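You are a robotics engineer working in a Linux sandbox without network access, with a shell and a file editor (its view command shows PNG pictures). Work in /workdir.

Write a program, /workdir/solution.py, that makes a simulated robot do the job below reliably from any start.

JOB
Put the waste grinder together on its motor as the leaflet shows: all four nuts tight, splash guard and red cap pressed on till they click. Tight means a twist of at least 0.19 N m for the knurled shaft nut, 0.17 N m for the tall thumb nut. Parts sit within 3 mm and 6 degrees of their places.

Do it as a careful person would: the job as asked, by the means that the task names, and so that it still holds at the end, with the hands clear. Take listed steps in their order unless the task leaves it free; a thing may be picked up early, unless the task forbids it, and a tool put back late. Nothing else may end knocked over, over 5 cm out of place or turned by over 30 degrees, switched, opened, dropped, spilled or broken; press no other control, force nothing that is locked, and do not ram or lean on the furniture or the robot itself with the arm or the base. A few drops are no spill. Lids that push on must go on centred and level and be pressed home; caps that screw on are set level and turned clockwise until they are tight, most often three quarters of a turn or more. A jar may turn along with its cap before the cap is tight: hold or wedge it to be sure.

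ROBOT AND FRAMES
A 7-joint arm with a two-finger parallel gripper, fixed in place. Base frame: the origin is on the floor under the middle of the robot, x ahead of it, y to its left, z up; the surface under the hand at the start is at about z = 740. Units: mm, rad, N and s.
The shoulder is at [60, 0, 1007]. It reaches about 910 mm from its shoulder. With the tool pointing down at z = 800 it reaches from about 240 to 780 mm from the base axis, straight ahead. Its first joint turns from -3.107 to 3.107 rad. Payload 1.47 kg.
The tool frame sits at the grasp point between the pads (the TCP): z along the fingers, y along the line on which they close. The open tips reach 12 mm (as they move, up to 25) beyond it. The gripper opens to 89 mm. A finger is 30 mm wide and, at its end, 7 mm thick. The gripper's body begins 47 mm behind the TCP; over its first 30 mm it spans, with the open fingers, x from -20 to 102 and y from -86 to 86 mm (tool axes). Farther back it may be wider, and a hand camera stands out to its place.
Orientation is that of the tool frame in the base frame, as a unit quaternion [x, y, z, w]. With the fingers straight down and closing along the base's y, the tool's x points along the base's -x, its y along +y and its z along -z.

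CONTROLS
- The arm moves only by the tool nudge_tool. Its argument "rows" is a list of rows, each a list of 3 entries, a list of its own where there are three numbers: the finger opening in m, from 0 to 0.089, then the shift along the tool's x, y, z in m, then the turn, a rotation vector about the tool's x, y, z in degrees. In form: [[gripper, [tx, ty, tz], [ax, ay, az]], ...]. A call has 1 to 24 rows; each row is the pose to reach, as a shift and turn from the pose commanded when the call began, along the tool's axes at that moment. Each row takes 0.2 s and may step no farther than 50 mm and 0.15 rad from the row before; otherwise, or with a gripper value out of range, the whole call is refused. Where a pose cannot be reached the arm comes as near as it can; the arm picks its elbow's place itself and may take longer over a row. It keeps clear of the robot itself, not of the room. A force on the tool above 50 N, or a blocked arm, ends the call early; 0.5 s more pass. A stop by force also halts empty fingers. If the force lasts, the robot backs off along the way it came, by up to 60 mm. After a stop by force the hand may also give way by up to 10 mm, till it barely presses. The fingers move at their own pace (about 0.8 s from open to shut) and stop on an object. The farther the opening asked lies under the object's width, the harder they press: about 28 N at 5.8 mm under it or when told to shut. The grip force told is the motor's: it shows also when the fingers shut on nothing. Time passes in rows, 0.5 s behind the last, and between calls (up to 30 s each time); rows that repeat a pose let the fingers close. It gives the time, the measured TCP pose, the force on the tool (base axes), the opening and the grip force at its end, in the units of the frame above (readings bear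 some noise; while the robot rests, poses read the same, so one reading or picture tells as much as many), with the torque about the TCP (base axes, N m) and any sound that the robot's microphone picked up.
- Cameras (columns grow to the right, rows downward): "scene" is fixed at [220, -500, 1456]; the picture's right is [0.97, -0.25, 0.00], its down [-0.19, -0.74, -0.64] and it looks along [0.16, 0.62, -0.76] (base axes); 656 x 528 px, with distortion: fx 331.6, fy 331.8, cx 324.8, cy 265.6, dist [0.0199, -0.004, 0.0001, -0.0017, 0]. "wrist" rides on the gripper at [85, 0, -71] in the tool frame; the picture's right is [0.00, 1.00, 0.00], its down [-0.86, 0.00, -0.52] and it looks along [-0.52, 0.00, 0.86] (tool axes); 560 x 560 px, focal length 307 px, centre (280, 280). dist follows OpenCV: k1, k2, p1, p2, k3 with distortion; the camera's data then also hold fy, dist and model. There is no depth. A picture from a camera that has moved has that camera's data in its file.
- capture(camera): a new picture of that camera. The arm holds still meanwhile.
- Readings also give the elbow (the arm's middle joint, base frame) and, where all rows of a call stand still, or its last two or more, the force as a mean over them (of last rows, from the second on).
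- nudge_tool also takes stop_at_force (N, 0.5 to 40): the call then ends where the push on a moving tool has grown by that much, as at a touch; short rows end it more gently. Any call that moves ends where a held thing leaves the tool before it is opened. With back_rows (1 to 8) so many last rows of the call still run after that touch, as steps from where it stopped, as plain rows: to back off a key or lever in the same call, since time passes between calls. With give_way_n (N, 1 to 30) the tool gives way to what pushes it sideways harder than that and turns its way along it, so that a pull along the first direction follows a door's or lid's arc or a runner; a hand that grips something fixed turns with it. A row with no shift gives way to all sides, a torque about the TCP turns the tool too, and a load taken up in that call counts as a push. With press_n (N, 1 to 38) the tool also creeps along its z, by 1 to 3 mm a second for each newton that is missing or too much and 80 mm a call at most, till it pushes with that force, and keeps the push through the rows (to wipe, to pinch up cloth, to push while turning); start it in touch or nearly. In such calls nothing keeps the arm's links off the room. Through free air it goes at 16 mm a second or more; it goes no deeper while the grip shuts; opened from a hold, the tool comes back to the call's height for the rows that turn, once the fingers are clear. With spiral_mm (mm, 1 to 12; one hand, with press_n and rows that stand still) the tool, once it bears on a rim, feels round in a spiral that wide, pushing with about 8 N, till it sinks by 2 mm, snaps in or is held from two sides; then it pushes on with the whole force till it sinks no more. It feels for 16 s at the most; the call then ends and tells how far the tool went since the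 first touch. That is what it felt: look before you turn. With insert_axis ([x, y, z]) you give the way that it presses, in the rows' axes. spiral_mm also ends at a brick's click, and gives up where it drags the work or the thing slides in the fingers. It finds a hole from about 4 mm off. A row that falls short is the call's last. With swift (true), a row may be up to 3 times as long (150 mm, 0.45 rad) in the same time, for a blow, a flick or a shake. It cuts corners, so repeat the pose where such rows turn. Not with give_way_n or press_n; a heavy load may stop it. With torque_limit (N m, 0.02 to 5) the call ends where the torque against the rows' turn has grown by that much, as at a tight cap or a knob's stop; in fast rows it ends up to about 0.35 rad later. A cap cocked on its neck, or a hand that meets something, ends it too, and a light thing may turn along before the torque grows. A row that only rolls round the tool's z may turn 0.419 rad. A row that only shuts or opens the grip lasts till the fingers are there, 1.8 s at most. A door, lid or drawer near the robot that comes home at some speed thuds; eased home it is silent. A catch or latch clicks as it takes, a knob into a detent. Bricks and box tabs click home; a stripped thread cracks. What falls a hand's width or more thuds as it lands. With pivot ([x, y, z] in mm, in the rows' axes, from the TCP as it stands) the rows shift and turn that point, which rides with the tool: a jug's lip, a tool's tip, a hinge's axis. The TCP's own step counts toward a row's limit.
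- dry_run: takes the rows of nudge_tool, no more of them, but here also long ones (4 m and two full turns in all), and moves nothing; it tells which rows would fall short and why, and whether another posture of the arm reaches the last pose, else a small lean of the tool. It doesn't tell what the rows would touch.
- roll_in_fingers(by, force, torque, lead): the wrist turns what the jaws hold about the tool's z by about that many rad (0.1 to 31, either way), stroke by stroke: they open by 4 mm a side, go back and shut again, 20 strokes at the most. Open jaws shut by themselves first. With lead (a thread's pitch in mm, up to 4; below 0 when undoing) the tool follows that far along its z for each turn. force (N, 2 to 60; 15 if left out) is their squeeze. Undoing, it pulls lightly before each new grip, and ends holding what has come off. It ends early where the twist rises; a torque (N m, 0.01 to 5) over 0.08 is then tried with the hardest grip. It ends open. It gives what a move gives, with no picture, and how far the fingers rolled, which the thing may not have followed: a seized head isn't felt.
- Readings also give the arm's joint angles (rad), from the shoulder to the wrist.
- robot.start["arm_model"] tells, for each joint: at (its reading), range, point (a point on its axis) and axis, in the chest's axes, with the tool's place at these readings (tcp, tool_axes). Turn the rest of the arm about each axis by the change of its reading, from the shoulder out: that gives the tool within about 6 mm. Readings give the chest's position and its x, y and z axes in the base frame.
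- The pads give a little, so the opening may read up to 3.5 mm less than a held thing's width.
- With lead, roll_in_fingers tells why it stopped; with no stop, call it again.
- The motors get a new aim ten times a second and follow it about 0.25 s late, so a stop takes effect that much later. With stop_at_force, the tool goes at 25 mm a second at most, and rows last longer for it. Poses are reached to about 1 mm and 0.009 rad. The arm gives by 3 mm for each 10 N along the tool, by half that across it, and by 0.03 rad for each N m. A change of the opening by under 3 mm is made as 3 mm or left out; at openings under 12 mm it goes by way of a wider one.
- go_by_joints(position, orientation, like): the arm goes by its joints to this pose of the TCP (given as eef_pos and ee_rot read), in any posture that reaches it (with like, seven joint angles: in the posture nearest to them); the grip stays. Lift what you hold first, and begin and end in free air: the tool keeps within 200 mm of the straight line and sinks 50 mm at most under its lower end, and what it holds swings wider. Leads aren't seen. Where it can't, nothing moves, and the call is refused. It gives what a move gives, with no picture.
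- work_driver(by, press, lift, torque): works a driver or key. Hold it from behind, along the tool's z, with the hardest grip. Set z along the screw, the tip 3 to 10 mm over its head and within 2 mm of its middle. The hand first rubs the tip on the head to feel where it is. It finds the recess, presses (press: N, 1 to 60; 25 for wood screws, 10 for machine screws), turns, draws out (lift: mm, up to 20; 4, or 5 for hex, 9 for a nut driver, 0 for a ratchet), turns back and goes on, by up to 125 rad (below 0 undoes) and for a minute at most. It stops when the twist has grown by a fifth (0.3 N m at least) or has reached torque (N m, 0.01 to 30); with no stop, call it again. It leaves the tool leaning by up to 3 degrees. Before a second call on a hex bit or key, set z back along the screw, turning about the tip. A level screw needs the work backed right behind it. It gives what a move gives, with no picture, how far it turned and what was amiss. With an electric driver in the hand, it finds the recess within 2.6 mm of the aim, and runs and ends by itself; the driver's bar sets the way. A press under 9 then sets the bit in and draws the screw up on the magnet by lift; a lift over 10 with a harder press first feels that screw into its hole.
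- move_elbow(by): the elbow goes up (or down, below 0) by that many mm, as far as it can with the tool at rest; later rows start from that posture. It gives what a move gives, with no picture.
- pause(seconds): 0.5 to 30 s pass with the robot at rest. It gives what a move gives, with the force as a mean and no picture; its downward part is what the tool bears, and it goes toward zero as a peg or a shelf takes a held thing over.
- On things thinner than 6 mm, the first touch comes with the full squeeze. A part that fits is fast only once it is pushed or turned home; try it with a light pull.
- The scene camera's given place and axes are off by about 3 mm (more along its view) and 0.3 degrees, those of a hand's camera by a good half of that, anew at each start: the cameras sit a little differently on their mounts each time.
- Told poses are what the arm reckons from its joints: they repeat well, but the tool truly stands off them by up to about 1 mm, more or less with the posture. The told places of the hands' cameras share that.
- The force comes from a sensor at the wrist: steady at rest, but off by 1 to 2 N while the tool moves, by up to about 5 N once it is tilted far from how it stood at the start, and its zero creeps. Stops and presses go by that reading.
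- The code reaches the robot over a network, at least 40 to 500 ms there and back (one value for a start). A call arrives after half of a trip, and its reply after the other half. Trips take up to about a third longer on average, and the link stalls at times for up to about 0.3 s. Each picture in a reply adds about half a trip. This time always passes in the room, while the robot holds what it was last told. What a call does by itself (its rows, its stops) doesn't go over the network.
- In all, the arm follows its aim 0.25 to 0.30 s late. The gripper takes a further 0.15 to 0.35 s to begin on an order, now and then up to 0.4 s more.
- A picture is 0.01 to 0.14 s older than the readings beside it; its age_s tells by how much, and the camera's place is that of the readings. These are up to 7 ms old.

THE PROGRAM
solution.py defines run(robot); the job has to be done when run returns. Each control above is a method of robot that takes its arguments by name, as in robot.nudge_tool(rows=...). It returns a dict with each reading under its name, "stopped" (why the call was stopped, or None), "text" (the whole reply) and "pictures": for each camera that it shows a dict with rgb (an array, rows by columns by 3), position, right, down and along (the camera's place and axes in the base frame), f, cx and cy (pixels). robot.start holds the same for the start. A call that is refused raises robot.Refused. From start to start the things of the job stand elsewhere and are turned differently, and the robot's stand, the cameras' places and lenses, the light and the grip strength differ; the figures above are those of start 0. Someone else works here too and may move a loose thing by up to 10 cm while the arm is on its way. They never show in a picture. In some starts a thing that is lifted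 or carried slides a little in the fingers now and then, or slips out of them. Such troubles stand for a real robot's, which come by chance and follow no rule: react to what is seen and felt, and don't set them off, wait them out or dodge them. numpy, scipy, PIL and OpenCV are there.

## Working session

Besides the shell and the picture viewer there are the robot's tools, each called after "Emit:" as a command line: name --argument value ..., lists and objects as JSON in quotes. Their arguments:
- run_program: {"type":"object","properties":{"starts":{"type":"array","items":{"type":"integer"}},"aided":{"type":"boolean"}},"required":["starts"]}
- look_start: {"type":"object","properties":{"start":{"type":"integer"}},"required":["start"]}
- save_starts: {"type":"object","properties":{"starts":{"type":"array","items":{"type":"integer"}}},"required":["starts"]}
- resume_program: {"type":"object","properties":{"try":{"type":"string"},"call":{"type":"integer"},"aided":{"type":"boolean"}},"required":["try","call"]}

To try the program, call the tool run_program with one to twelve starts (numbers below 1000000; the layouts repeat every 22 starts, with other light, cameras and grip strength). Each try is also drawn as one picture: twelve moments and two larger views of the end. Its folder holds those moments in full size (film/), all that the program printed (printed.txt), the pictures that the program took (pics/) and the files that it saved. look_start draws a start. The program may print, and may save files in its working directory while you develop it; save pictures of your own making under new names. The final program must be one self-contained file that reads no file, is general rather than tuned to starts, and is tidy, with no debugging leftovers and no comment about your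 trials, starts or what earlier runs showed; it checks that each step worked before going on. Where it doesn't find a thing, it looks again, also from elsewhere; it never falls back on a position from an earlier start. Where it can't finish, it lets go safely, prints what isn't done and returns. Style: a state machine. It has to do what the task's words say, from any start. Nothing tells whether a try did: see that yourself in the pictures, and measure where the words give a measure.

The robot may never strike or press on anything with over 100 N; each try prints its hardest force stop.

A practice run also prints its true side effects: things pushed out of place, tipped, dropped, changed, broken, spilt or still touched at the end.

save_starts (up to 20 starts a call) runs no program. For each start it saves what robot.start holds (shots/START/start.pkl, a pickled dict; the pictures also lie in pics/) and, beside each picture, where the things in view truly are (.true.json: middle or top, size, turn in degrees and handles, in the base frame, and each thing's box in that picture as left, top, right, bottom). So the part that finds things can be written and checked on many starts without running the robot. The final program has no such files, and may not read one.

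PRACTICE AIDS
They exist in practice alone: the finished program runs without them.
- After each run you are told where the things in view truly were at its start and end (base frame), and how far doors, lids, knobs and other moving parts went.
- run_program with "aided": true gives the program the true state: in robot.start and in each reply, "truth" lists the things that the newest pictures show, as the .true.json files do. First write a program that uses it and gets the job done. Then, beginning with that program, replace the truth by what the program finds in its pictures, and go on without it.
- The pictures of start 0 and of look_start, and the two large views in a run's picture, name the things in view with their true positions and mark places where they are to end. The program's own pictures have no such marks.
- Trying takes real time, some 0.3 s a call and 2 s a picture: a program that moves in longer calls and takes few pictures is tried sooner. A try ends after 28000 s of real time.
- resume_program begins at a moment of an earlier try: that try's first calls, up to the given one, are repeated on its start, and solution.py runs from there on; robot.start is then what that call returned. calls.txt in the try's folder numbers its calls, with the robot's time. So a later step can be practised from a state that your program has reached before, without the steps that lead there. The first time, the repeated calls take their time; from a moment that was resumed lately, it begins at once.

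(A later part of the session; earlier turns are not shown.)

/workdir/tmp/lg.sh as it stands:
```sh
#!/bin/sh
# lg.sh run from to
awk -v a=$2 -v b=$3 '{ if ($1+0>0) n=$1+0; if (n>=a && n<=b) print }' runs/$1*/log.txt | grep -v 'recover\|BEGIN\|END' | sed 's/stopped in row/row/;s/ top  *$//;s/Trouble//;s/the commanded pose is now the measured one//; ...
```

Emit:
run_program --starts '[109,110,111,112,113,114,115,116,117,118,119,120]' --aided true

```text
start 109: the program ran to its end; ended at 1305 s after 773 calls; force stops 0; side effects: none; picture: runs/035_start109/film.png
truly, at the start (base frame, mm): shaft seal middle [329.0, 415.0, 744.0], turned 71.0 degrees; shaft spacer middle [443.0, 273.0, 745.0], turned -69.0 degrees; spinning plate middle [506.0, -35.0, 748.0], turned -141.0 degrees; swivel lug middle [353.0, 306.0, 746.0], turned -116.0 degrees; swivel lug middle [436.0, 115.0, 746.0], turned 97.0 degrees; grind ring middle [665.0, -63.0, 760.0], turned -88.0 degrees; grinder hopper middle [632.0, 362.0, 781.0], turned -102.0 degrees; knurled shaft nut middle [341.0, 259.0, 748.0], turned 65.0 degrees; tall thumb nut middle [702.0, 101.0, 751.0], turned 33.0 degrees; tall thumb nut middle [545.0, -187.0, 751.0], turned 63.0 degrees; tall thumb nut middle [383.0, 121.0, 750.0], turned 121.0 degrees; splash guard middle [450.0, 380.0, 748.0], turned -150.0 degrees; inlet cap middle [354.0, 195.0, 749.0], turned 97.0 degrees; nut holder middle [378.0, -75.0, 751.0], turned -90.0 degrees; inlet elbow middle [505.0, -270.0, 755.0], turned -90.0 degrees; housing seal middle [383.0, -275.0, 743.0], turned -90.0 degrees
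truly, at the end (base frame, mm): spinning plate middle [543.0, 150.0, 870.0], turned -93.0 degrees; swivel lug middle [545.0, 187.0, 870.0], turned 85.0 degrees; swivel lug middle [541.0, 113.0, 870.0], turned -92.0 degrees; grinder hopper middle [550.0, 150.0, 896.0], turned -90.0 degrees; knurled shaft nut middle [543.0, 150.0, 886.0], turned 81.0 degrees; tall thumb nut middle [515.0, 73.0, 888.0], turned 108.0 degrees; tall thumb nut middle [515.0, 227.0, 888.0], turned 118.0 degrees; tall thumb nut middle [625.0, 150.0, 888.0], turned 27.0 degrees; splash guard middle [543.0, 150.0, 935.0], turned 179.0 degrees; inlet cap middle [477.0, 150.0, 923.0], turned 67.0 degrees; grinder motor middle [557.0, 150.0, 814.0], turned -90.0 degrees; nut holder middle [378.0, -76.0, 751.0], turned -90.0 degrees; leaflet middle [871.0, 30.0, 873.0], turned -92.0 degrees
Trouble: no way to take the lug
Trouble: the fingers met something by the lug
The grinder is together.

start 110: the program ran to its end; ended at 1230 s after 723 calls; force stops 0; side effects: none; picture: runs/035_start110/film.png
truly, at the start (base frame, mm): shaft seal middle [294.0, 265.0, 744.0], turned -108.0 degrees; shaft spacer middle [276.0, -207.0, 745.0], turned -5.0 degrees; spinning plate middle [449.0, -269.0, 748.0], turned 83.0 degrees; swivel lug middle [370.0, 162.0, 746.0], turned 48.0 degrees; swivel lug middle [423.0, -143.0, 746.0], turned -17.0 degrees; grind ring middle [672.0, -250.0, 760.0], turned 107.0 degrees; grinder hopper middle [560.0, 254.0, 781.0], turned -87.0 degrees; knurled shaft nut middle [632.0, -73.0, 748.0], turned 90.0 degrees; tall thumb nut middle [276.0, 98.0, 750.0], turned -141.0 degrees; tall thumb nut middle [332.0, -300.0, 751.0], turned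 -174.0 degrees; tall thumb nut middle [363.0, 53.0, 751.0], turned 147.0 degrees; splash guard middle [395.0, 275.0, 748.0], turned 111.0 degrees; inlet cap middle [349.0, -70.0, 749.0], turned 41.0 degrees; grinder motor middle [507.0, 50.0, 814.0], turned -90.0 degrees
truly, at the end (base frame, mm): spinning plate middle [493.0, 51.0, 870.0], turned 87.0 degrees; swivel lug middle [492.0, 13.0, 870.0], turned -93.0 degrees; swivel lug middle [495.0, 88.0, 870.0], turned 87.0 degrees; grinder hopper middle [501.0, 50.0, 896.0], turned -90.0 degrees; knurled shaft nut middle [493.0, 50.0, 886.0], turned -154.0 degrees; tall thumb nut middle [465.0, -27.0, 888.0], turned 77.0 degrees; tall thumb nut middle [575.0, 50.0, 888.0], turned -66.0 degrees; tall thumb nut middle [465.0, 127.0, 888.0], turned 125.0 degrees; splash guard middle [494.0, 50.0, 935.0], turned 96.0 degrees; inlet cap middle [428.0, 50.0, 923.0], turned 116.0 degrees; grinder motor middle [508.0, 50.0, 814.0], turned -90.0 degrees; nut holder middle [327.0, -173.0, 751.0], turned -90.0 degrees; leaflet middle [776.0, 97.0, 873.0], turned -88.0 degrees
The grinder is together.

start 111: the program ran to its end; ended at 1539 s after 831 calls; force stops 0; side effects: none; picture: runs/035_start111/film.png
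truly, at the start (base frame, mm): shaft seal middle [365.0, 312.0, 744.0], turned 147.0 degrees; shaft spacer middle [545.0, 661.0, 745.0], turned 12.0 degrees; spinning plate middle [569.0, 373.0, 748.0], turned -151.0 degrees; swivel lug middle [388.0, 267.0, 746.0], turned -81.0 degrees; swivel lug middle [317.0, 369.0, 746.0], turned 93.0 degrees; grind ring middle [761.0, 413.0, 760.0], turned 30.0 degrees; grinder hopper middle [316.0, 685.0, 781.0], turned 44.0 degrees; knurled shaft nut middle [399.0, 397.0, 748.0], turned -91.0 degrees; tall thumb nut middle [644.0, 243.0, 750.0], turned -62.0 degrees; tall thumb nut middle [302.0, 442.0, 751.0], turned 21.0 degrees; tall thumb nut middle [729.0, 278.0, 751.0], turned -30.0 degrees; splash guard middle [160.0, 596.0, 748.0], turned 48.0 degrees; inlet cap middle [319.0, 495.0, 749.0], turned 128.0 degrees; grinder motor middle [465.0, 536.0, 814.0], turned -45.0 degrees
truly, at the end (base frame, mm): spinning plate middle [455.0, 525.0, 870.0], turned 136.0 degrees; swivel lug middle [429.0, 551.0, 870.0], turned 137.0 degrees; swivel lug middle [482.0, 499.0, 870.0], turned -46.0 degrees; grinder hopper middle [461.0, 531.0, 896.0], turned -45.0 degrees; knurled shaft nut middle [455.0, 525.0, 886.0], turned -91.0 degrees; tall thumb nut middle [513.0, 583.0, 888.0], turned -52.0 degrees; tall thumb nut middle [489.0, 451.0, 888.0], turned 67.0 degrees; tall thumb nut middle [381.0, 561.0, 888.0], turned 6.0 degrees; splash guard middle [456.0, 526.0, 935.0], turned 2.0 degrees; inlet cap middle [409.0, 479.0, 923.0], turned -22.0 degrees; grinder motor middle [465.0, 536.0, 814.0], turned -45.0 degrees; nut holder middle [499.0, 250.0, 751.0], turned -45.0 degrees; leaflet middle [628.0, 792.0, 873.0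], turned -50.0 degrees
Trouble: the thumb nut does not go onto its seat
Trouble: stopped on the way: stopped in row 16: the held thing left the tool; the commanded pose is now the measured one
The grinder is together.

start 112: the program ran to its end; ended at 1493 s after 771 calls; force stops 0; side effects: none; picture: runs/035_start112/film.png
truly, at the start (base frame, mm): shaft seal middle [329.0, 266.0, 744.0], turned 47.0 degrees; shaft spacer middle [378.0, 236.0, 745.0], turned -125.0 degrees; spinning plate middle [581.0, 199.0, 748.0], turned 150.0 degrees; swivel lug middle [348.0, 202.0, 746.0], turned -77.0 degrees; swivel lug middle [411.0, 279.0, 746.0], turned 13.0 degrees; grind ring middle [709.0, 285.0, 760.0], turned -128.0 degrees; grinder hopper middle [306.0, 611.0, 781.0], turned 66.0 degrees; knurled shaft nut middle [585.0, 432.0, 748.0], turned -32.0 degrees; tall thumb nut middle [295.0, 352.0, 750.0], turned 171.0 degrees; tall thumb nut middle [529.0, 306.0, 750.0], turned 137.0 degrees; tall thumb nut middle [540.0, 69.0, 750.0], turned -136.0 degrees; splash guard middle [163.0, 462.0, 748.0], turned -77.0 degrees; inlet cap middle [246.0, 406.0, 749.0], turned 34.0 degrees; nut holder middle [462.0, 144.0, 751.0], turned -45.0 degrees; housing seal middle [607.0, 6.0, 743.0], turned -45.0 degrees; inlet elbow middle [690.0, 96.0, 755.0], turned -45.0 degrees
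truly, at the end (base frame, mm): spinning plate middle [419.0, 419.0, 870.0], turned 133.0 degrees; swivel lug middle [394.0, 447.0, 870.0], turned 135.0 degrees; swivel lug middle [445.0, 392.0, 870.0], turned -50.0 degrees; grinder hopper middle [425.0, 425.0, 896.0], turned -45.0 degrees; knurled shaft nut middle [419.0, 419.0, 886.0], turned 44.0 degrees; tall thumb nut middle [345.0, 454.0, 888.0], turned -16.0 degrees; tall thumb nut middle [454.0, 345.0, 888.0], turned 75.0 degrees; splash guard middle [420.0, 420.0, 935.0], turned -105.0 degrees; inlet cap middle [373.0, 373.0, 923.0], turned 5.0 degrees; grinder motor middle [430.0, 430.0, 814.0], turned -45.0 degrees; nut holder middle [460.0, 144.0, 751.0], turned -45.0 degrees; leaflet middle [656.0, 643.0, 873.0], turned -41.0 degrees
The grinder is together.

start 113: the program ran to its end; ended at 1529 s after 755 calls; force stops 0; side effects: none; picture: runs/035_start113/film.png
truly, at the start (base frame, mm): shaft seal middle [310.0, 183.0, 744.0], turned -11.0 degrees; shaft spacer middle [321.0, 279.0, 745.0], turned 95.0 degrees; spinning plate middle [444.0, -57.0, 748.0], turned -91.0 degrees; swivel lug middle [290.0, 379.0, 746.0], turned -95.0 degrees; swivel lug middle [369.0, 199.0, 746.0], turned 8.0 degrees; grind ring middle [608.0, -79.0, 760.0], turned -113.0 degrees; grinder hopper middle [577.0, 396.0, 781.0], turned -78.0 degrees; knurled shaft nut middle [621.0, 33.0, 748.0], turned -59.0 degrees; tall thumb nut middle [328.0, 67.0, 750.0], turned -168.0 degrees; tall thumb nut middle [342.0, -206.0, 750.0], turned 168.0 degrees; tall thumb nut middle [260.0, -202.0, 750.0], turned -99.0 degrees; splash guard middle [379.0, 403.0, 748.0], turned 39.0 degrees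; inlet cap middle [363.0, 18.0, 749.0], turned 8.0 degrees; nut holder middle [328.0, -75.0, 751.0], turned -90.0 degrees; inlet elbow middle [455.0, -270.0, 755.0], turned -90.0 degrees; resin cartridge middle [573.0, -265.0, 795.0], turned -90.0 degrees
truly, at the end (base frame, mm): spinning plate middle [493.0, 151.0, 870.0], turned -91.0 degrees; swivel lug middle [494.0, 189.0, 870.0], turned 90.0 degrees; swivel lug middle [492.0, 114.0, 870.0], turned -92.0 degrees; grinder hopper middle [500.0, 151.0, 896.0], turned -91.0 degrees; knurled shaft nut middle [493.0, 151.0, 886.0], turned -30.0 degrees; tall thumb nut middle [465.0, 228.0, 888.0], turned 72.0 degrees; tall thumb nut middle [575.0, 151.0, 888.0], turned -32.0 degrees; tall thumb nut middle [465.0, 74.0, 888.0], turned 63.0 degrees; splash guard middle [493.0, 151.0, 935.0], turned 39.0 degrees; inlet cap middle [427.0, 152.0, 923.0], turned -67.0 degrees; grinder motor middle [508.0, 151.0, 814.0], turned -90.0 degrees; nut holder middle [326.0, -72.0, 751.0], turned -91.0 degrees; leaflet middle [800.0, 225.0, 873.0], turned -93.0 degrees
Trouble: the thumb nut is not in the fingers
The grinder is together.

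start 114: the program ran to its end; ended at 1062 s after 695 calls; force stops 0; side effects: none; picture: runs/035_start114/film.png
truly, at the start (base frame, mm): shaft seal middle [286.0, 419.0, 744.0], turned -50.0 degrees; shaft spacer middle [338.0, 148.0, 745.0], turned -109.0 degrees; spinning plate middle [470.0, 66.0, 748.0], turned 0.0 degrees; swivel lug middle [372.0, 210.0, 746.0], turned -81.0 degrees; swivel lug middle [377.0, 389.0, 746.0], turned 74.0 degrees; grind ring middle [608.0, -37.0, 760.0], turned -105.0 degrees; grinder hopper middle [596.0, 462.0, 781.0], turned 5.0 degrees; knurled shaft nut middle [267.0, 51.0, 748.0], turned 97.0 degrees; tall thumb nut middle [350.0, 289.0, 750.0], turned 28.0 degrees; tall thumb nut middle [374.0, 216.0, 760.0], turned 87.0 degrees; tall thumb nut middle [481.0, -65.0, 751.0], turned -39.0 degrees; splash guard middle [398.0, 486.0, 748.0], turned -62.0 degrees; inlet cap middle [632.0, 192.0, 749.0], turned -29.0 degrees; grinder motor middle [507.0, 250.0, 814.0], turned -90.0 degrees; nut holder middle [328.0, 25.0, 751.0], turned -90.0 degrees
truly, at the end (base frame, mm): spinning plate middle [493.0, 251.0, 870.0], turned 95.0 degrees; swivel lug middle [495.0, 205.0, 877.0], turned 116.0 degrees; swivel lug middle [491.0, 288.0, 870.0], turned 87.0 degrees; grind ring middle [608.0, -37.0, 760.0], turned -105.0 degrees; grinder hopper middle [596.0, 462.0, 781.0], turned 5.0 degrees; knurled shaft nut middle [267.0, 51.0, 748.0], turned 97.0 degrees; tall thumb nut middle [350.0, 289.0, 750.0], turned 28.0 degrees; tall thumb nut middle [604.0, 101.0, 750.0], turned 107.0 degrees; tall thumb nut middle [481.0, -65.0, 751.0], turned -39.0 degrees; splash guard middle [398.0,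 486.0, 748.0], turned -62.0 degrees; inlet cap middle [632.0, 192.0, 749.0], turned -29.0 degrees; grinder motor middle [508.0, 250.0, 814.0], turned -90.0 degrees; leaflet middle [824.0, 285.0, 873.0], turned -93.0 degrees
Trouble: no lug is to be seen
Trouble: no lug is to be seen
Trouble: no lug is to be seen
Trouble: no lug is to be seen
Trouble: no lug is to be seen
Trouble: no lug is to be seen
Trouble: no lug is to be seen
Trouble: no lug is to be seen
Trouble: no lug is to be seen
Trouble: no lug is to be seen
Trouble: no lug is to be seen
Trouble: no lug is to be seen
Not done: lug, shaft nut, ring, hopper, thumb nut, thumb nut, thumb nut, guard, cap

start 115: the program ran to its end; ended at 1495 s after 803 calls; force stops 0; side effects: none; picture: runs/035_start115/film.png
truly, at the start (base frame, mm): shaft seal middle [445.0, 341.0, 744.0], turned -130.0 degrees; shaft spacer middle [265.0, 416.0, 745.0], turned -35.0 degrees; spinning plate middle [675.0, 315.0, 748.0], turned -32.0 degrees; swivel lug middle [629.0, 210.0, 746.0], turned 15.0 degrees; swivel lug middle [354.0, 420.0, 746.0], turned -108.0 degrees; grind ring middle [853.0, 337.0, 760.0], turned -50.0 degrees; grinder hopper middle [421.0, 646.0, 781.0], turned -41.0 degrees; knurled shaft nut middle [782.0, 234.0, 748.0], turned -100.0 degrees; tall thumb nut middle [423.0, 248.0, 750.0], turned -83.0 degrees; tall thumb nut middle [509.0, 297.0, 750.0], turned -122.0 degrees; tall thumb nut middle [624.0, 99.0, 750.0], turned 163.0 degrees; splash guard middle [292.0, 514.0, 748.0], turned 159.0 degrees; inlet cap middle [389.0, 450.0, 749.0], turned 141.0 degrees
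truly, at the end (base frame, mm): spinning plate middle [525.0, 454.0, 870.0], turned -49.0 degrees; swivel lug middle [500.0, 482.0, 870.0], turned 131.0 degrees; swivel lug middle [549.0, 425.0, 870.0], turned -53.0 degrees; grind ring middle [526.0, 453.0, 863.0], turned -24.0 degrees; grinder hopper middle [531.0, 459.0, 896.0], turned -46.0 degrees; knurled shaft nut middle [525.0, 453.0, 886.0], turned 166.0 degrees; tall thumb nut middle [584.0, 510.0, 888.0], turned -109.0 degrees; tall thumb nut middle [451.0, 490.0, 888.0], turned 167.0 degrees; tall thumb nut middle [558.0, 378.0, 888.0], turned -3.0 degrees; splash guard middle [526.0, 454.0, 935.0], turned 128.0 degrees; inlet cap middle [478.0, 408.0, 923.0], turned 20.0 degrees; grinder motor middle [535.0, 463.0, 814.0], turned -46.0 degrees; nut holder middle [566.0, 178.0, 751.0], turned -45.0 degrees; leaflet middle [713.0, 679.0, 873.0], turned -40.0 degrees
The grinder is together.

start 116: the program ran to its end; ended at 1382 s after 774 calls; force stops 0; side effects: none; picture: runs/035_start116/film.png
truly, at the start (base frame, mm): shaft seal middle [559.0, -84.0, 744.0], turned -76.0 degrees; shaft spacer middle [755.0, 69.0, 745.0], turned -79.0 degrees; spinning plate middle [529.0, -201.0, 748.0], turned 72.0 degrees; swivel lug middle [410.0, 4.0, 746.0], turned -16.0 degrees; swivel lug middle [425.0, -277.0, 746.0], turned 151.0 degrees; grind ring middle [709.0, -227.0, 760.0], turned -18.0 degrees; grinder hopper middle [664.0, 261.0, 781.0], turned -86.0 degrees; knurled shaft nut middle [395.0, 63.0, 748.0], turned 68.0 degrees; tall thumb nut middle [495.0, 32.0, 750.0], turned 154.0 degrees; tall thumb nut middle [461.0, 163.0, 751.0], turned 144.0 degrees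; tall thumb nut middle [382.0, -181.0, 750.0], turned -58.0 degrees; splash guard middle [478.0, 308.0, 748.0], turned 75.0 degrees; inlet cap middle [412.0, 143.0, 749.0], turned -6.0 degrees; nut holder middle [429.0, -175.0, 751.0], turned -90.0 degrees; housing seal middle [433.0, -375.0, 743.0], turned -90.0 degrees
truly, at the end (base frame, mm): spinning plate middle [593.0, 50.0, 870.0], turned 87.0 degrees; swivel lug middle [594.0, 88.0, 870.0], turned 86.0 degrees; swivel lug middle [590.0, 12.0, 870.0], turned -92.0 degrees; grinder hopper middle [600.0, 51.0, 896.0], turned -91.0 degrees; knurled shaft nut middle [593.0, 50.0, 886.0], turned 149.0 degrees; tall thumb nut middle [564.0, -27.0, 888.0], turned 78.0 degrees; tall thumb nut middle [675.0, 49.0, 888.0], turned -18.0 degrees; tall thumb nut middle [565.0, 127.0, 888.0], turned -65.0 degrees; splash guard middle [593.0, 51.0, 935.0], turned 58.0 degrees; inlet cap middle [527.0, 52.0, 923.0], turned -21.0 degrees; grinder motor middle [607.0, 50.0, 814.0], turned -91.0 degrees; nut holder middle [428.0, -174.0, 751.0], turned -91.0 degrees; leaflet middle [915.0, 7.0, 873.0], turned -87.0 degrees
Trouble: the shaft nut is not in the fingers
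Trouble: the thumb nut is not in the fingers
The grinder is together.

start 117: the program ran to its end; ended at 1628 s after 884 calls; force stops 0; side effects: none; picture: runs/035_start117/film.png
truly, at the start (base frame, mm): shaft seal middle [379.0, 483.0, 744.0], turned 13.0 degrees; shaft spacer middle [263.0, 548.0, 745.0], turned 106.0 degrees; spinning plate middle [474.0, 40.0, 748.0], turned -178.0 degrees; swivel lug middle [378.0, 72.0, 746.0], turned 66.0 degrees; swivel lug middle [505.0, 137.0, 746.0], turned -35.0 degrees; grind ring middle [611.0, 159.0, 760.0], turned 179.0 degrees; grinder hopper middle [552.0, 587.0, 781.0], turned -26.0 degrees; knurled shaft nut middle [325.0, 274.0, 748.0], turned 147.0 degrees; tall thumb nut middle [330.0, 22.0, 750.0], turned 114.0 degrees; tall thumb nut middle [357.0, 376.0, 750.0], turned -114.0 degrees; tall thumb nut middle [385.0, 135.0, 751.0], turned -153.0 degrees; splash guard middle [354.0, 592.0, 748.0], turned -179.0 degrees; inlet cap middle [616.0, 318.0, 749.0], turned 128.0 degrees; nut holder middle [328.0, 125.0, 751.0], turned -90.0 degrees; inlet elbow middle [455.0, -70.0, 755.0], turned -90.0 degrees; housing seal middle [333.0, -75.0, 743.0], turned -90.0 degrees
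truly, at the end (base frame, mm): spinning plate middle [493.0, 350.0, 870.0], turned -91.0 degrees; swivel lug middle [492.0, 312.0, 870.0], turned -93.0 degrees; grind ring middle [494.0, 349.0, 863.0], turned -121.0 degrees; grinder hopper middle [501.0, 350.0, 896.0], turned -90.0 degrees; knurled shaft nut middle [493.0, 350.0, 886.0], turned 160.0 degrees; tall thumb nut middle [465.0, 427.0, 888.0], turned 117.0 degrees; tall thumb nut middle [575.0, 350.0, 888.0], turned -107.0 degrees; tall thumb nut middle [465.0, 273.0, 888.0], turned 44.0 degrees; splash guard middle [494.0, 350.0, 935.0], turned 166.0 degrees; inlet cap middle [428.0, 350.0, 923.0], turned 174.0 degrees; grinder motor middle [508.0, 350.0, 814.0], turned -90.0 degrees; nut holder middle [326.0, 129.0, 751.0], turned -92.0 degrees; leaflet middle [822.0, 326.0, 873.0], turned -86.0 degrees
Trouble: the thumb nut does not go onto its seat
Trouble: the thumb nut does not go onto its seat
The grinder is together.

start 118: the program crashed; ended at 2088 s after 1301 calls; force stops 0; side effects: sd thumb0 on the floor; picture: runs/035_start118/film.png
truly, at the start (base frame, mm): shaft seal middle [291.0, 169.0, 744.0], turned 142.0 degrees; shaft spacer middle [463.0, 238.0, 745.0], turned -89.0 degrees; spinning plate middle [462.0, -285.0, 748.0], turned 7.0 degrees; swivel lug middle [452.0, 170.0, 746.0], turned -25.0 degrees; swivel lug middle [359.0, -97.0, 746.0], turned -51.0 degrees; grind ring middle [600.0, -196.0, 760.0], turned 178.0 degrees; grinder hopper middle [585.0, 232.0, 781.0], turned 1.0 degrees; knurled shaft nut middle [397.0, 75.0, 748.0], turned -100.0 degrees; tall thumb nut middle [300.0, -7.0, 750.0], turned 143.0 degrees; tall thumb nut middle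 [342.0, -325.0, 750.0], turned 151.0 degrees; tall thumb nut middle [479.0, -176.0, 750.0], turned -177.0 degrees; splash guard middle [350.0, 272.0, 748.0], turned 179.0 degrees; inlet cap middle [327.0, 109.0, 749.0], turned -99.0 degrees; grinder motor middle [507.0, 0.0, 814.0], turned -90.0 degrees; nut holder middle [328.0, -225.0, 751.0], turned -90.0 degrees
truly, at the end (base frame, mm): grinder hopper middle [499.0, 2.0, 896.0], turned -80.0 degrees; tall thumb nut middle [575.0, 0.0, 888.0], turned 33.0 degrees; splash guard middle [350.0, 272.0, 748.0], turned 179.0 degrees; inlet cap middle [327.0, 109.0, 749.0], turned -99.0 degrees; inlet elbow middle [455.0, -420.0, 755.0], turned -90.0 degrees; housing seal middle [333.0, -425.0, 743.0], turned -90.0 degrees; resin cartridge middle [573.0, -415.0, 795.0], turned -90.0 degrees; housing seal middle [333.0, -512.0, 743.0], turned -90.0 degrees; sediment cartridge middle [573.0, -489.0, 795.0], turned -90.0 degrees; nut holder middle [327.0, -225.0, 751.0], turned -90.0 degrees; carbon cartridge middle [573.0, -563.0, 795.0], turned -90.0 degrees; housing seal middle [333.0, -599.0, 743.0], turned -90.0 degrees; filter base middle [453.0, -640.0, 763.0], turned -90.0 degrees; centring ring middle [333.0, -700.0, 746.0], turned -90.0 degrees
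Trouble: stopped while lifting: stopped in row 8: the held thing left the tool; the commanded pose is now the measured one
Trouble: no thumb nut is to be seen
Trouble: no thumb nut is to be seen
Trouble: no thumb nut is to be seen
Trouble: no thumb nut is to be seen
Trouble: no thumb nut is to be seen
Trouble: no thumb nut is to be seen
Trouble: no thumb nut is to be seen
Trouble: no thumb nut is to be seen
Trouble: no thumb nut is to be seen
Trouble: no thumb nut is to be seen
Trouble: no thumb nut is to be seen
Trouble: no thumb nut is to be seen
Trouble: no thumb nut is to be seen
Trouble: no thumb nut is to be seen
cap

start 119: the program ran to its end; ended at 1167 s after 849 calls; force stops 0; side effects: pressed on wallx+ with the arm or base; picture: runs/035_start119/film.png
truly, at the start (base frame, mm): shaft seal middle [332.0, 345.0, 744.0], turned -143.0 degrees; shaft spacer middle [460.0, 638.0, 745.0], turned 80.0 degrees; spinning plate middle [494.0, 303.0, 748.0], turned -48.0 degrees; swivel lug middle [134.0, 443.0, 746.0], turned 27.0 degrees; swivel lug middle [257.0, 340.0, 746.0], turned -16.0 degrees; grind ring middle [664.0, 367.0, 760.0], turned -35.0 degrees; grinder hopper middle [256.0, 703.0, 781.0], turned -42.0 degrees; knurled shaft nut middle [481.0, 579.0, 748.0], turned -107.0 degrees; tall thumb nut middle [170.0, 389.0, 750.0], turned 152.0 degrees; tall thumb nut middle [542.0, 195.0, 750.0], turned 178.0 degrees; tall thumb nut middle [587.0, 459.0, 750.0], turned -166.0 degrees; splash guard middle [142.0, 586.0, 748.0], turned -68.0 degrees; inlet cap middle [230.0, 459.0, 749.0], turned -43.0 degrees
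truly, at the end (base frame, mm): spinning plate middle [349.0, 490.0, 870.0], turned -44.0 degrees; swivel lug middle [375.0, 456.0, 872.0], turned -12.0 degrees; swivel lug middle [321.0, 516.0, 870.0], turned 138.0 degrees; grind ring middle [664.0, 367.0, 760.0], turned -35.0 degrees; grinder hopper middle [256.0, 703.0, 781.0], turned -42.0 degrees; knurled shaft nut middle [481.0, 579.0, 748.0], turned -107.0 degrees; tall thumb nut middle [170.0, 389.0, 750.0], turned 152.0 degrees; tall thumb nut middle [542.0, 195.0, 750.0], turned 178.0 degrees; tall thumb nut middle [587.0, 459.0, 750.0], turned -166.0 degrees; splash guard middle [142.0, 586.0, 748.0], turned -68.0 degrees; grinder motor middle [359.0, 500.0, 814.0], turned -45.0 degrees
row 8: the arm was blocked; the commanded pose is now the measured one
Trouble: stopped on the way: stopped in row 7: the arm was blocked; the commanded pose is now the measured one
Trouble: stopped on the way: the arm was blocked; the commanded pose is now the measured one
Trouble: stopped on the way: stopped in row 7: the arm was blocked; the commanded pose is now the measured one
Trouble: stopped on the way: stopped in row 3: the arm was blocked (forearm on something outside); the commanded pose is now the measured one
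Trouble: stopped on the way: stopped in row 2: the arm was blocked (forearm on something outside); the commanded pose is now the measured one
Trouble: stopped on the way: stopped in row 3: the arm was blocked; the commanded pose is now the measured one
Trouble: stopped on the way: stopped in row 2: the arm was blocked; the commanded pose is now the measured one
Trouble: stopped on the way: stopped in row 2: the arm was blocked (forearm on something outside); the commanded pose is now the measured one
Trouble: stopped on the way: stopped in row 1: the arm was blocked (forearm on something outside); the commanded pose is now the measured one
Trouble: stopped on the way: stopped in row 3: the arm was blocked; the commanded pose is now the measured one
Trouble: stopped on the way: stopped in row 2: the arm was blocked; the commanded pose is now the measured one
Trouble: stopped on the way: stopped in row 2: the arm was blocked; the commanded pose is now the measured one
Trouble: stopped on the way: stopped in row 2: the arm was blocked; the commanded pose is now the measured one
Trouble: stopped on the way: stopped in row 2: the arm was blocked; the commanded pose is now the measured one
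Trouble: stopped on the way: stopped in row 1: the arm was blocked (forearm on something outside); the commanded pose is now the measured one
Trouble: stopped while lifting: stopped in row 3: the held thing left the tool; the commanded pose is now the measured one
Trouble: no lug is to be seen
Trouble: no lug is to be seen
Trouble: no lug is to be seen
Trouble: no lug is to be seen
Trouble: no lug is to be seen
Trouble: no lug is to be seen
Trouble: no lug is to be seen
Trouble: no lug is to be seen
Trouble: no lug is to be seen
Trouble: no lug is to be seen
Trouble: no lug is to be seen
Trouble: no lug is to be seen
Trouble: no lug is to be seen
Trouble: no lug is to be seen
Not done: lug, shaft nut, ring, hopper, thumb nut, thumb nut, thumb nut, guard, cap

start 120: the program ran to its end; ended at 1547 s after 747 calls; force stops 0; side effects: none; picture: runs/035_start120/film.png
truly, at the start (base frame, mm): shaft seal middle [168.0, 366.0, 744.0], turned -18.0 degrees; shaft spacer middle [270.0, 349.0, 745.0], turned -36.0 degrees; spinning plate middle [524.0, 175.0, 748.0], turned -31.0 degrees; swivel lug middle [275.0, 288.0, 746.0], turned -113.0 degrees; swivel lug middle [276.0, 435.0, 746.0], turned 128.0 degrees; grind ring middle [607.0, 290.0, 760.0], turned 133.0 degrees; grinder hopper middle [333.0, 560.0, 781.0], turned -49.0 degrees; knurled shaft nut middle [409.0, 210.0, 748.0], turned 96.0 degrees; tall thumb nut middle [599.0, 53.0, 750.0], turned -120.0 degrees; tall thumb nut middle [367.0, 124.0, 750.0], turned -76.0 degrees; tall thumb nut middle [350.0, 227.0, 751.0], turned 151.0 degrees; splash guard middle [81.0, 439.0, 748.0], turned 18.0 degrees; inlet cap middle [538.0, 429.0, 749.0], turned 61.0 degrees
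truly, at the end (base frame, mm): spinning plate middle [420.0, 348.0, 870.0], turned -45.0 degrees; swivel lug middle [393.0, 375.0, 870.0], turned 136.0 degrees; swivel lug middle [446.0, 321.0, 870.0], turned -46.0 degrees; grinder hopper middle [426.0, 354.0, 896.0], turned -45.0 degrees; knurled shaft nut middle [419.0, 349.0, 886.0], turned 97.0 degrees; tall thumb nut middle [345.0, 383.0, 888.0], turned 26.0 degrees; tall thumb nut middle [477.0, 407.0, 888.0], turned 55.0 degrees; tall thumb nut middle [454.0, 274.0, 888.0], turned 113.0 degrees; splash guard middle [420.0, 349.0, 935.0], turned 77.0 degrees; inlet cap middle [374.0, 302.0, 923.0], turned -43.0 degrees; grinder motor middle [430.0, 359.0, 814.0], turned -45.0 degrees; nut holder middle [462.0, 72.0, 751.0], turned -45.0 degrees; leaflet middle [724.0, 501.0, 873.0], turned -46.0 degrees
The grinder is together.
```

```bash
cd /workdir; echo == 114; grep -n "plan.*lug" runs/035_start114/log.txt | head; tmp/lg.sh 035_start114 100 290 | grep -v "elbow\|out of reach" | head -40; echo == 119;  tmp/lg.sh 035_start119 100 200 | grep -v "out of reach" | head -50
```

```text
== 114
29: 117 plan     == lug -> plate cost 8.3 lean 0 j7 -0.4   
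35: 137 plan     == lug -> table cost -3.5 lean -4 j7 -2.8 h3  (7s)
41: 157 plan     == lug -> plate cost 8.3 lean 0 j7 -0.4   
48: 184 plan     == lug -> plate cost 14.9 lean 0 j7 -1.3   
54: 202 plan     == lug -> plate cost 15.1 lean 0 j7 -1.3   
60: 260 plan     TROUBLE Trouble('no lug is to be seen') open 59.5 sq 0.1 F [-0.9  0.1  0.4]
65: 297 plan     TROUBLE Trouble('no lug is to be seen') open 59.5 sq 0.1 F [-0.5 -0.2  0.5]
70: 333 plan     TROUBLE Trouble('no lug is to be seen') open 59.5 sq 0.0 F [-0.2  0.3 -0.2]
75: 369 plan     TROUBLE Trouble('no lug is to be seen') open 59.5 sq 0.1 F [-0.2  0.   0.2]
80: 406 plan     TROUBLE Trouble('no lug is to be seen') open 59.5 sq 0.1 F [-0.2  0.  -0.1]
 103 grip open 25.9 sq 28.2 
 111 align ERR[0.3 0.9 0.2] yaw-0.4 | base 0.55/386 [0.1 0.1 0.2] ERR[0.2 -0.2 -0.0] yaw0.2 
 113 seat n1 over 0.2 dxy [0.5 0.3] F [-0.2 0.2 -2. ] 
 116 check 0.59/314 [0 -0.1 -0.2] ERR[0.3 -0.1 0.2] yaw-0.1 
 117 plan == lug -> plate cost 8.3 lean 0 j7 -0.4 
 117 approach 0.59/86 off 2.3 ERR[0.5 -1.0 -0.5] yaw1.2 top thu25 
 123 grip open 16.1 sq 27.8 
 131 align ERR[-1.2 -1.4 -0.4] tilt2 yaw8.9 | base 0.56/185 [-0.5 0.4 0.6] ERR[-0.1 -0.7 0.2] yaw0.5 
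 133 seat n1 over -1.6 dxy [0.6 -0.6] F [-0.6 -0.2 1.2] 
 136 check 0.43/71 [-0.5 -0.6 3.1] ERR[-1.3 -0.6 0.5] yaw8.5 
 137 plan == lug -> table cost -3.5 lean -4 j7 -2.8 h3 (7s)
 137 approach 0.28/87 off 2.4 ERR[2.9 -2.8 -0.5] yaw-0.2 top thu25 lug29 lug32 lug26 lug27 lug26 lug25 lug22 
 143 grip open 24.8 sq 28.0 
 152 align 
 153 seat n1 over -0.2 dxy [-0.2 0.1] F [-0.4 0.7 2.6] 
 156 check 0.41/85 [-0.7 1.9 -5.7] ERR[-2.2 -0.7 -0.5] yaw0.5 
 157 plan == lug -> plate cost 8.3 lean 0 j7 -0.4 
 157 approach 0.38/78 off 1.3 ERR[-1.7 0.5 -0.5] yaw-3.7 top lug26 lug37 lug32 lug38 lug28 lug31 lug29 
 163 grip open 16.1 sq 28.0 
 172 align ERR[0.1 -0.1 0.0] yaw-0.5 | base 0.59/310 [0.4 -0.8 -0.2] ERR[0.7 -0.2 0.2] yaw0.3 
 > 178 the tool went since the first touch: [-0.5, 0.8, -4.9] | row 2: it sank and bears again, or is held from two sides; 
 174 seat n7 over 0.7 dxy [1.5 1.1] F [0 -2.7 1.8] 
 183 check 0.36/64 [1. 1. 5.4] ERR[1.8 5.3 -6.6] tilt53 yaw-25.7 
 184 plan == lug -> plate cost 14.9 lean 0 j7 -1.3 
 184 approach 0.33/64 off 1.0 ERR[2.7 4.5 -6.6] tilt53 yaw-22.1 top thu23 lug34 lug26 lug32 lug29 lug33 lug27 lug31 lug28 
 190 grip open 16.1 sq 27.5 
 196 align ERR[0.6 7.1 -6.7] tilt43 yaw-12.8 | base 0.62/304 [0.9 0.2 1.9] ERR[0.4 -0.3 0.2] yaw0.1 
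 198 seat n1 over -1.3 dxy [1.3 0.6] F [-0.1 -1.7 2.1] 
 201 check 0.39/66 [1.6 -0.1 6.3] ERR[1.8 8.4 -6.6] tilt44 yaw-20.9 
 202 plan == lug -> plate cost 15.1 lean 0 j7 -1.3 
 202 approach 0.50/26 off 3.6 ERR[11.2 -86.3 -131.5] tilt44 yaw70.8 top thu23 lug33 lug29 lug35 lug29 lug35 lug35 lug36 lug34 lug37 REPLAN 
 206 examine lug was tilt 0 views 4 best 0.08 | thumb nut 0.54 tilt 82 ERR[3.4 -3.2 0.6] tilt82 
 motor 0.58 fits 1 [0 0. 0] 1s
 motor 0.66 fits 29 [0 0. 0] 2s
 222 survey hop62 rin43 gua58 hol59 thu60 thu55 cap58 sha55 thu54 lack ['lug'] (20s)
 260 plan TROUBLE ('no lug is to be seen') open 59.5 sq 0.1 F [-0.9 0.1 0.4]
 motor 0.56 fits 1 [0 0. 0] 1s
 motor 0.60 fits 25 [0 0. 0] 2s
 260 survey hop62 rin43 gua58 hol59 thu60 thu55 cap58 sha55 thu54 lack ['lug'] (21s)
== 119
 > 104 the forearm leant on something, up to 46 N | row 1: the arm was blocked; 
 > REFUSED 105 go_by_joints it found no way there; nothing moved
 104 find_motor TROUBLE ('stopped on the way: row 2: the arm was blocked (forearm on something outside); ') open 88.8 sq 0.1 F [0.3 0 0.2]
 > 106 the forearm leant on something, up to 28 N | row 1: the arm was blocked; 
 > REFUSED 107 go_by_joints it found no way there; nothing moved
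 106 find_motor TROUBLE ('stopped on the way: row 3: the arm was blocked; ') open 88.8 sq 0.0 F [-0.6 1.4 -0.3]
 > 108 the forearm leant on something, up to 38 N | row 1: the arm was blocked (forearm on something outside); 
 > REFUSED 109 go_by_joints it found no way there; nothing moved
 108 find_motor TROUBLE ('stopped on the way: row 2: the arm was blocked; ') open 88.8 sq 0.1 F [0.3 0.1 -0.1]
 > 110 the forearm leant on something, up to 41 N | row 1: the arm was blocked (forearm on something outside); 
 > REFUSED 111 go_by_joints it found no way there; nothing moved
 110 find_motor TROUBLE ('stopped on the way: row 2: the arm was blocked (forearm on something outside); ') open 88.8 sq 0.0 F [-0.1 0.1 -0.2]
 > 112 the forearm leant on something, up to 58 N | row 1: the arm was blocked (forearm on something outside); 
 > REFUSED 113 go_by_joints it found no way there; nothing moved
 > 113 the forearm leant on something, up to 48 N | row 1: the arm was blocked (forearm on something outside); 
 112 find_motor TROUBLE ('stopped on the way: row 1: the arm was blocked (forearm on something outside); ') open 88.8 sq 0.0 F [0.2 0 0.1]
 > 114 the forearm leant on something, up to 58 N | row 1: the arm was blocked (forearm on something outside); 
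 > REFUSED 115 go_by_joints it found no way there; nothing moved
 114 find_motor TROUBLE ('stopped on the way: row 3: the arm was blocked; ') open 88.8 sq 0.1 F [0 0.1 -0.4]
 > 116 the forearm leant on something, up to 56 N | row 1: the arm was blocked (forearm on something outside); 
 > REFUSED 117 go_by_joints it found no way there; nothing moved
 116 find_motor TROUBLE ('stopped on the way: row 2: the arm was blocked; ') open 88.8 sq 0.0 F [0.2 -0.1 -0.5]
 > 118 the forearm leant on something, up to 55 N | row 1: the arm was blocked (forearm on something outside); 
 > REFUSED 119 go_by_joints it found no way there; nothing moved
 118 find_motor TROUBLE ('stopped on the way: row 2: the arm was blocked; ') open 88.8 sq 0.1 F [-0.1 0.2 0.1]
 > 120 the forearm leant on something, up to 55 N | row 1: the arm was blocked (forearm on something outside); 
 > REFUSED 121 go_by_joints it found no way there; nothing moved
 120 find_motor TROUBLE ('stopped on the way: row 2: the arm was blocked; ') open 88.8 sq 0.1 F [0 0.2 -0.1]
 > 122 the forearm leant on something, up to 52 N | row 1: the arm was blocked (forearm on something outside); 
 > REFUSED 123 go_by_joints it found no way there; nothing moved
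 122 find_motor TROUBLE ('stopped on the way: row 2: the arm was blocked; ') open 88.8 sq 0.1 F [0.2 0.1 0 ]
 > 124 the forearm leant on something, up to 59 N | row 1: the arm was blocked (forearm on something outside); 
 > REFUSED 125 go_by_joints it found no way there; nothing moved
 124 find_motor TROUBLE ('stopped on the way: row 1: the arm was blocked (forearm on something outside); ') open 88.8 sq 0.1 F [-0.1 0 -0.2]
 > 126 the forearm leant on something, up to 35 N | row 1: the arm was blocked (forearm on something outside); 
 > REFUSED 127 go_by_joints it found no way there; nothing moved
 > elbow 128 [1.18 2.4 ] [0.97 2.24]
 > elbow 130 [0.97 2.24] [0.94 2.22]
 > elbow 132 [0.94 2.22] [0.94 2.22]
 > elbow 134 [0.94 2.22] [0.94 2.22]
 > REFUSED 136 go_by_joints it found no way there; nothing moved
 > elbow 138 [0.94 2.22] [0.94 2.22]
 > elbow 140 [1.08 2.57] [0.79 2.32]
 > elbow 142 [1.07 2.67] [0.41 2.6 ]
 > REFUSED 144 go_by_joints it found no way there; nothing moved
 > elbow 145 [-0.55 2.36] [-0.5 2.7]
 > elbow 147 [-0.37 2.46] [-0.37 2.46]
 > elbow 149 [-0.11 2.29] [-0.11 2.29]
 > elbow 151 [0.26 2.53] [0.26 2.53]
 > elbow 153 [0.41 2.58] [0.34 2.78]
```

```bash
cd /workdir && echo == 118; n=$(grep -n "stopped while lifting" runs/035_start118/log.txt | head -1 | cut -d: -f1); sed -n "$((n-28)),$((n+6))p" runs/035_start118/log.txt | grep -v "elbow\|out of reach" | sed 's/  */ /g' | cut -c1-200
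```

```text
== 118
 346 plan == hopper -> motor cost 2.4 lean 0 j7 -0.4 
 346 approach 0.58/857 off 0.0 ERR[-1.0 0.0 -0.2] yaw0.1 top 
 351 grip open 80.0 sq 27.8 
 360 align ERR[-0.3 -0.6 2.8] tilt1 yaw-4.1 | base 0.48/285 [-0.3 -0. -0.3] ERR[-0.3 -0.4 -0.0] yaw-0.5 
 > 364 the tool went since the first touch: [-2.2, 0.8, -23.2] | stopped in row 2: it sank and bears again, or is held from two sides; 
 362 seat n5 over 2.5 dxy [-1. 0.8] F [-1. -0.3 -1.6] 
 369 check 0.52/836 [-0.9 0.6 0.1] ERR[0.7 -2.1 -0.3] yaw-10.2 
 370 plan == thumb nut -> holder cost 7.7 lean 22 j7 -2.6 (6s)
 370 size_up 0.68/222 [ 0. -0. 0.] ERR[-1.0 0.1 -0.0] yaw-0.2 
 373 approach 0.66/220 off 12.4 ERR[-1.2 -1.0 -0.4] tilt82 top 
 379 grip open 24.3 sq 27.5 
 389 align ERR[-0.1 -0.1 1.3] | base 0.44/242 [-1.6 -2. 1. ] ERR[1.0 -1.6 -0.0] yaw0.9 
 391 seat n1 over 0.3 dxy [0.3 0.1] F [-1.2 -0.3 0.7] 
 394 check 0.52/88 [-1.2 0.7 -0. ] ERR[0.0 0.2 0.3] 
 395 plan == thumb nut -> motor cost 2.4 lean 0 j7 0.1 
 395 approach 0.51/92 off 2.4 ERR[-1.2 0.6 0.3] top 
 401 grip open 24.3 sq 27.6 
 411 align ERR[-0.9 -0.2 0.1] | base 0.51/257 [-0.3 0.2 -0.1] ERR[-0.3 -0.1 -0.0] yaw-0.2 
 413 seat n1 over -0.3 dxy [ 0.5 -0.3] F [-1.3 -0.2 0.5] 
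 > 483 stopped in row 6: the torque grew by the amount asked; 
 tighten 0.33 turns 5.99 range -1.4 0.8 Mz [0.04 0.1 0.3 0.29 0.19 0.31 0.37] F [ 2.3 -0.1 0.1] maxF 4
 494 plan == thumb nut -> holder cost 7.8 lean 0 j7 -0.6 
 494 size_up 0.62/201 [ 0. -0. -0.] ERR[-1.3 -0.3 -0.0] yaw-0.1 
 498 approach 0.55/204 off 7.4 ERR[-1.9 -0.9 1.1] tilt82 top thu35 
 504 grip open 24.8 sq 27.9 
 > 507 heard: thud | stopped in row 8: the held thing left the tool; 
 507 carry TROUBLE Trouble('stopped while lifting: stopped in row 8: the held thing left the tool; the commanded pose is now the measured one') open 0.0 sq 19.3 F [-1. -0.2 -0.2]
 > 508 heard: thud, thud
 508 recover 
 motor 0.46 fits 1 [ 0. -0. 0.] 1s
 motor 0.46 fits 19 [ 0. -0. 0.] 2s
 509 survey gua52 hol55 thu59 cap54 lack ['thumb nut'] (17s)
 547 plan == thumb nut -> table cost -7.5 lean -6 j7 1.3 (10s)
```

```bash
cd /workdir && wc -l src/* && cat build.sh && ls runs | tail -15
```

```text
  201 src/10_geometry.py
  124 src/20_parts.py
  187 src/30_view.py
  240 src/35_find.py
  199 src/40_arm.py
  223 src/50_plan.py
  103 src/60_hand.py
  190 src/70_look.py
  443 src/80_job.py
 1910 total
#!/bin/sh
cd /workdir; cat src/*.py "$@" > solution.py
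034_start31
034_start34
034_start36
035_start109
035_start110
035_start111
035_start112
035_start113
035_start114
035_start115
035_start116
035_start117
035_start118
035_start119
035_start120
```

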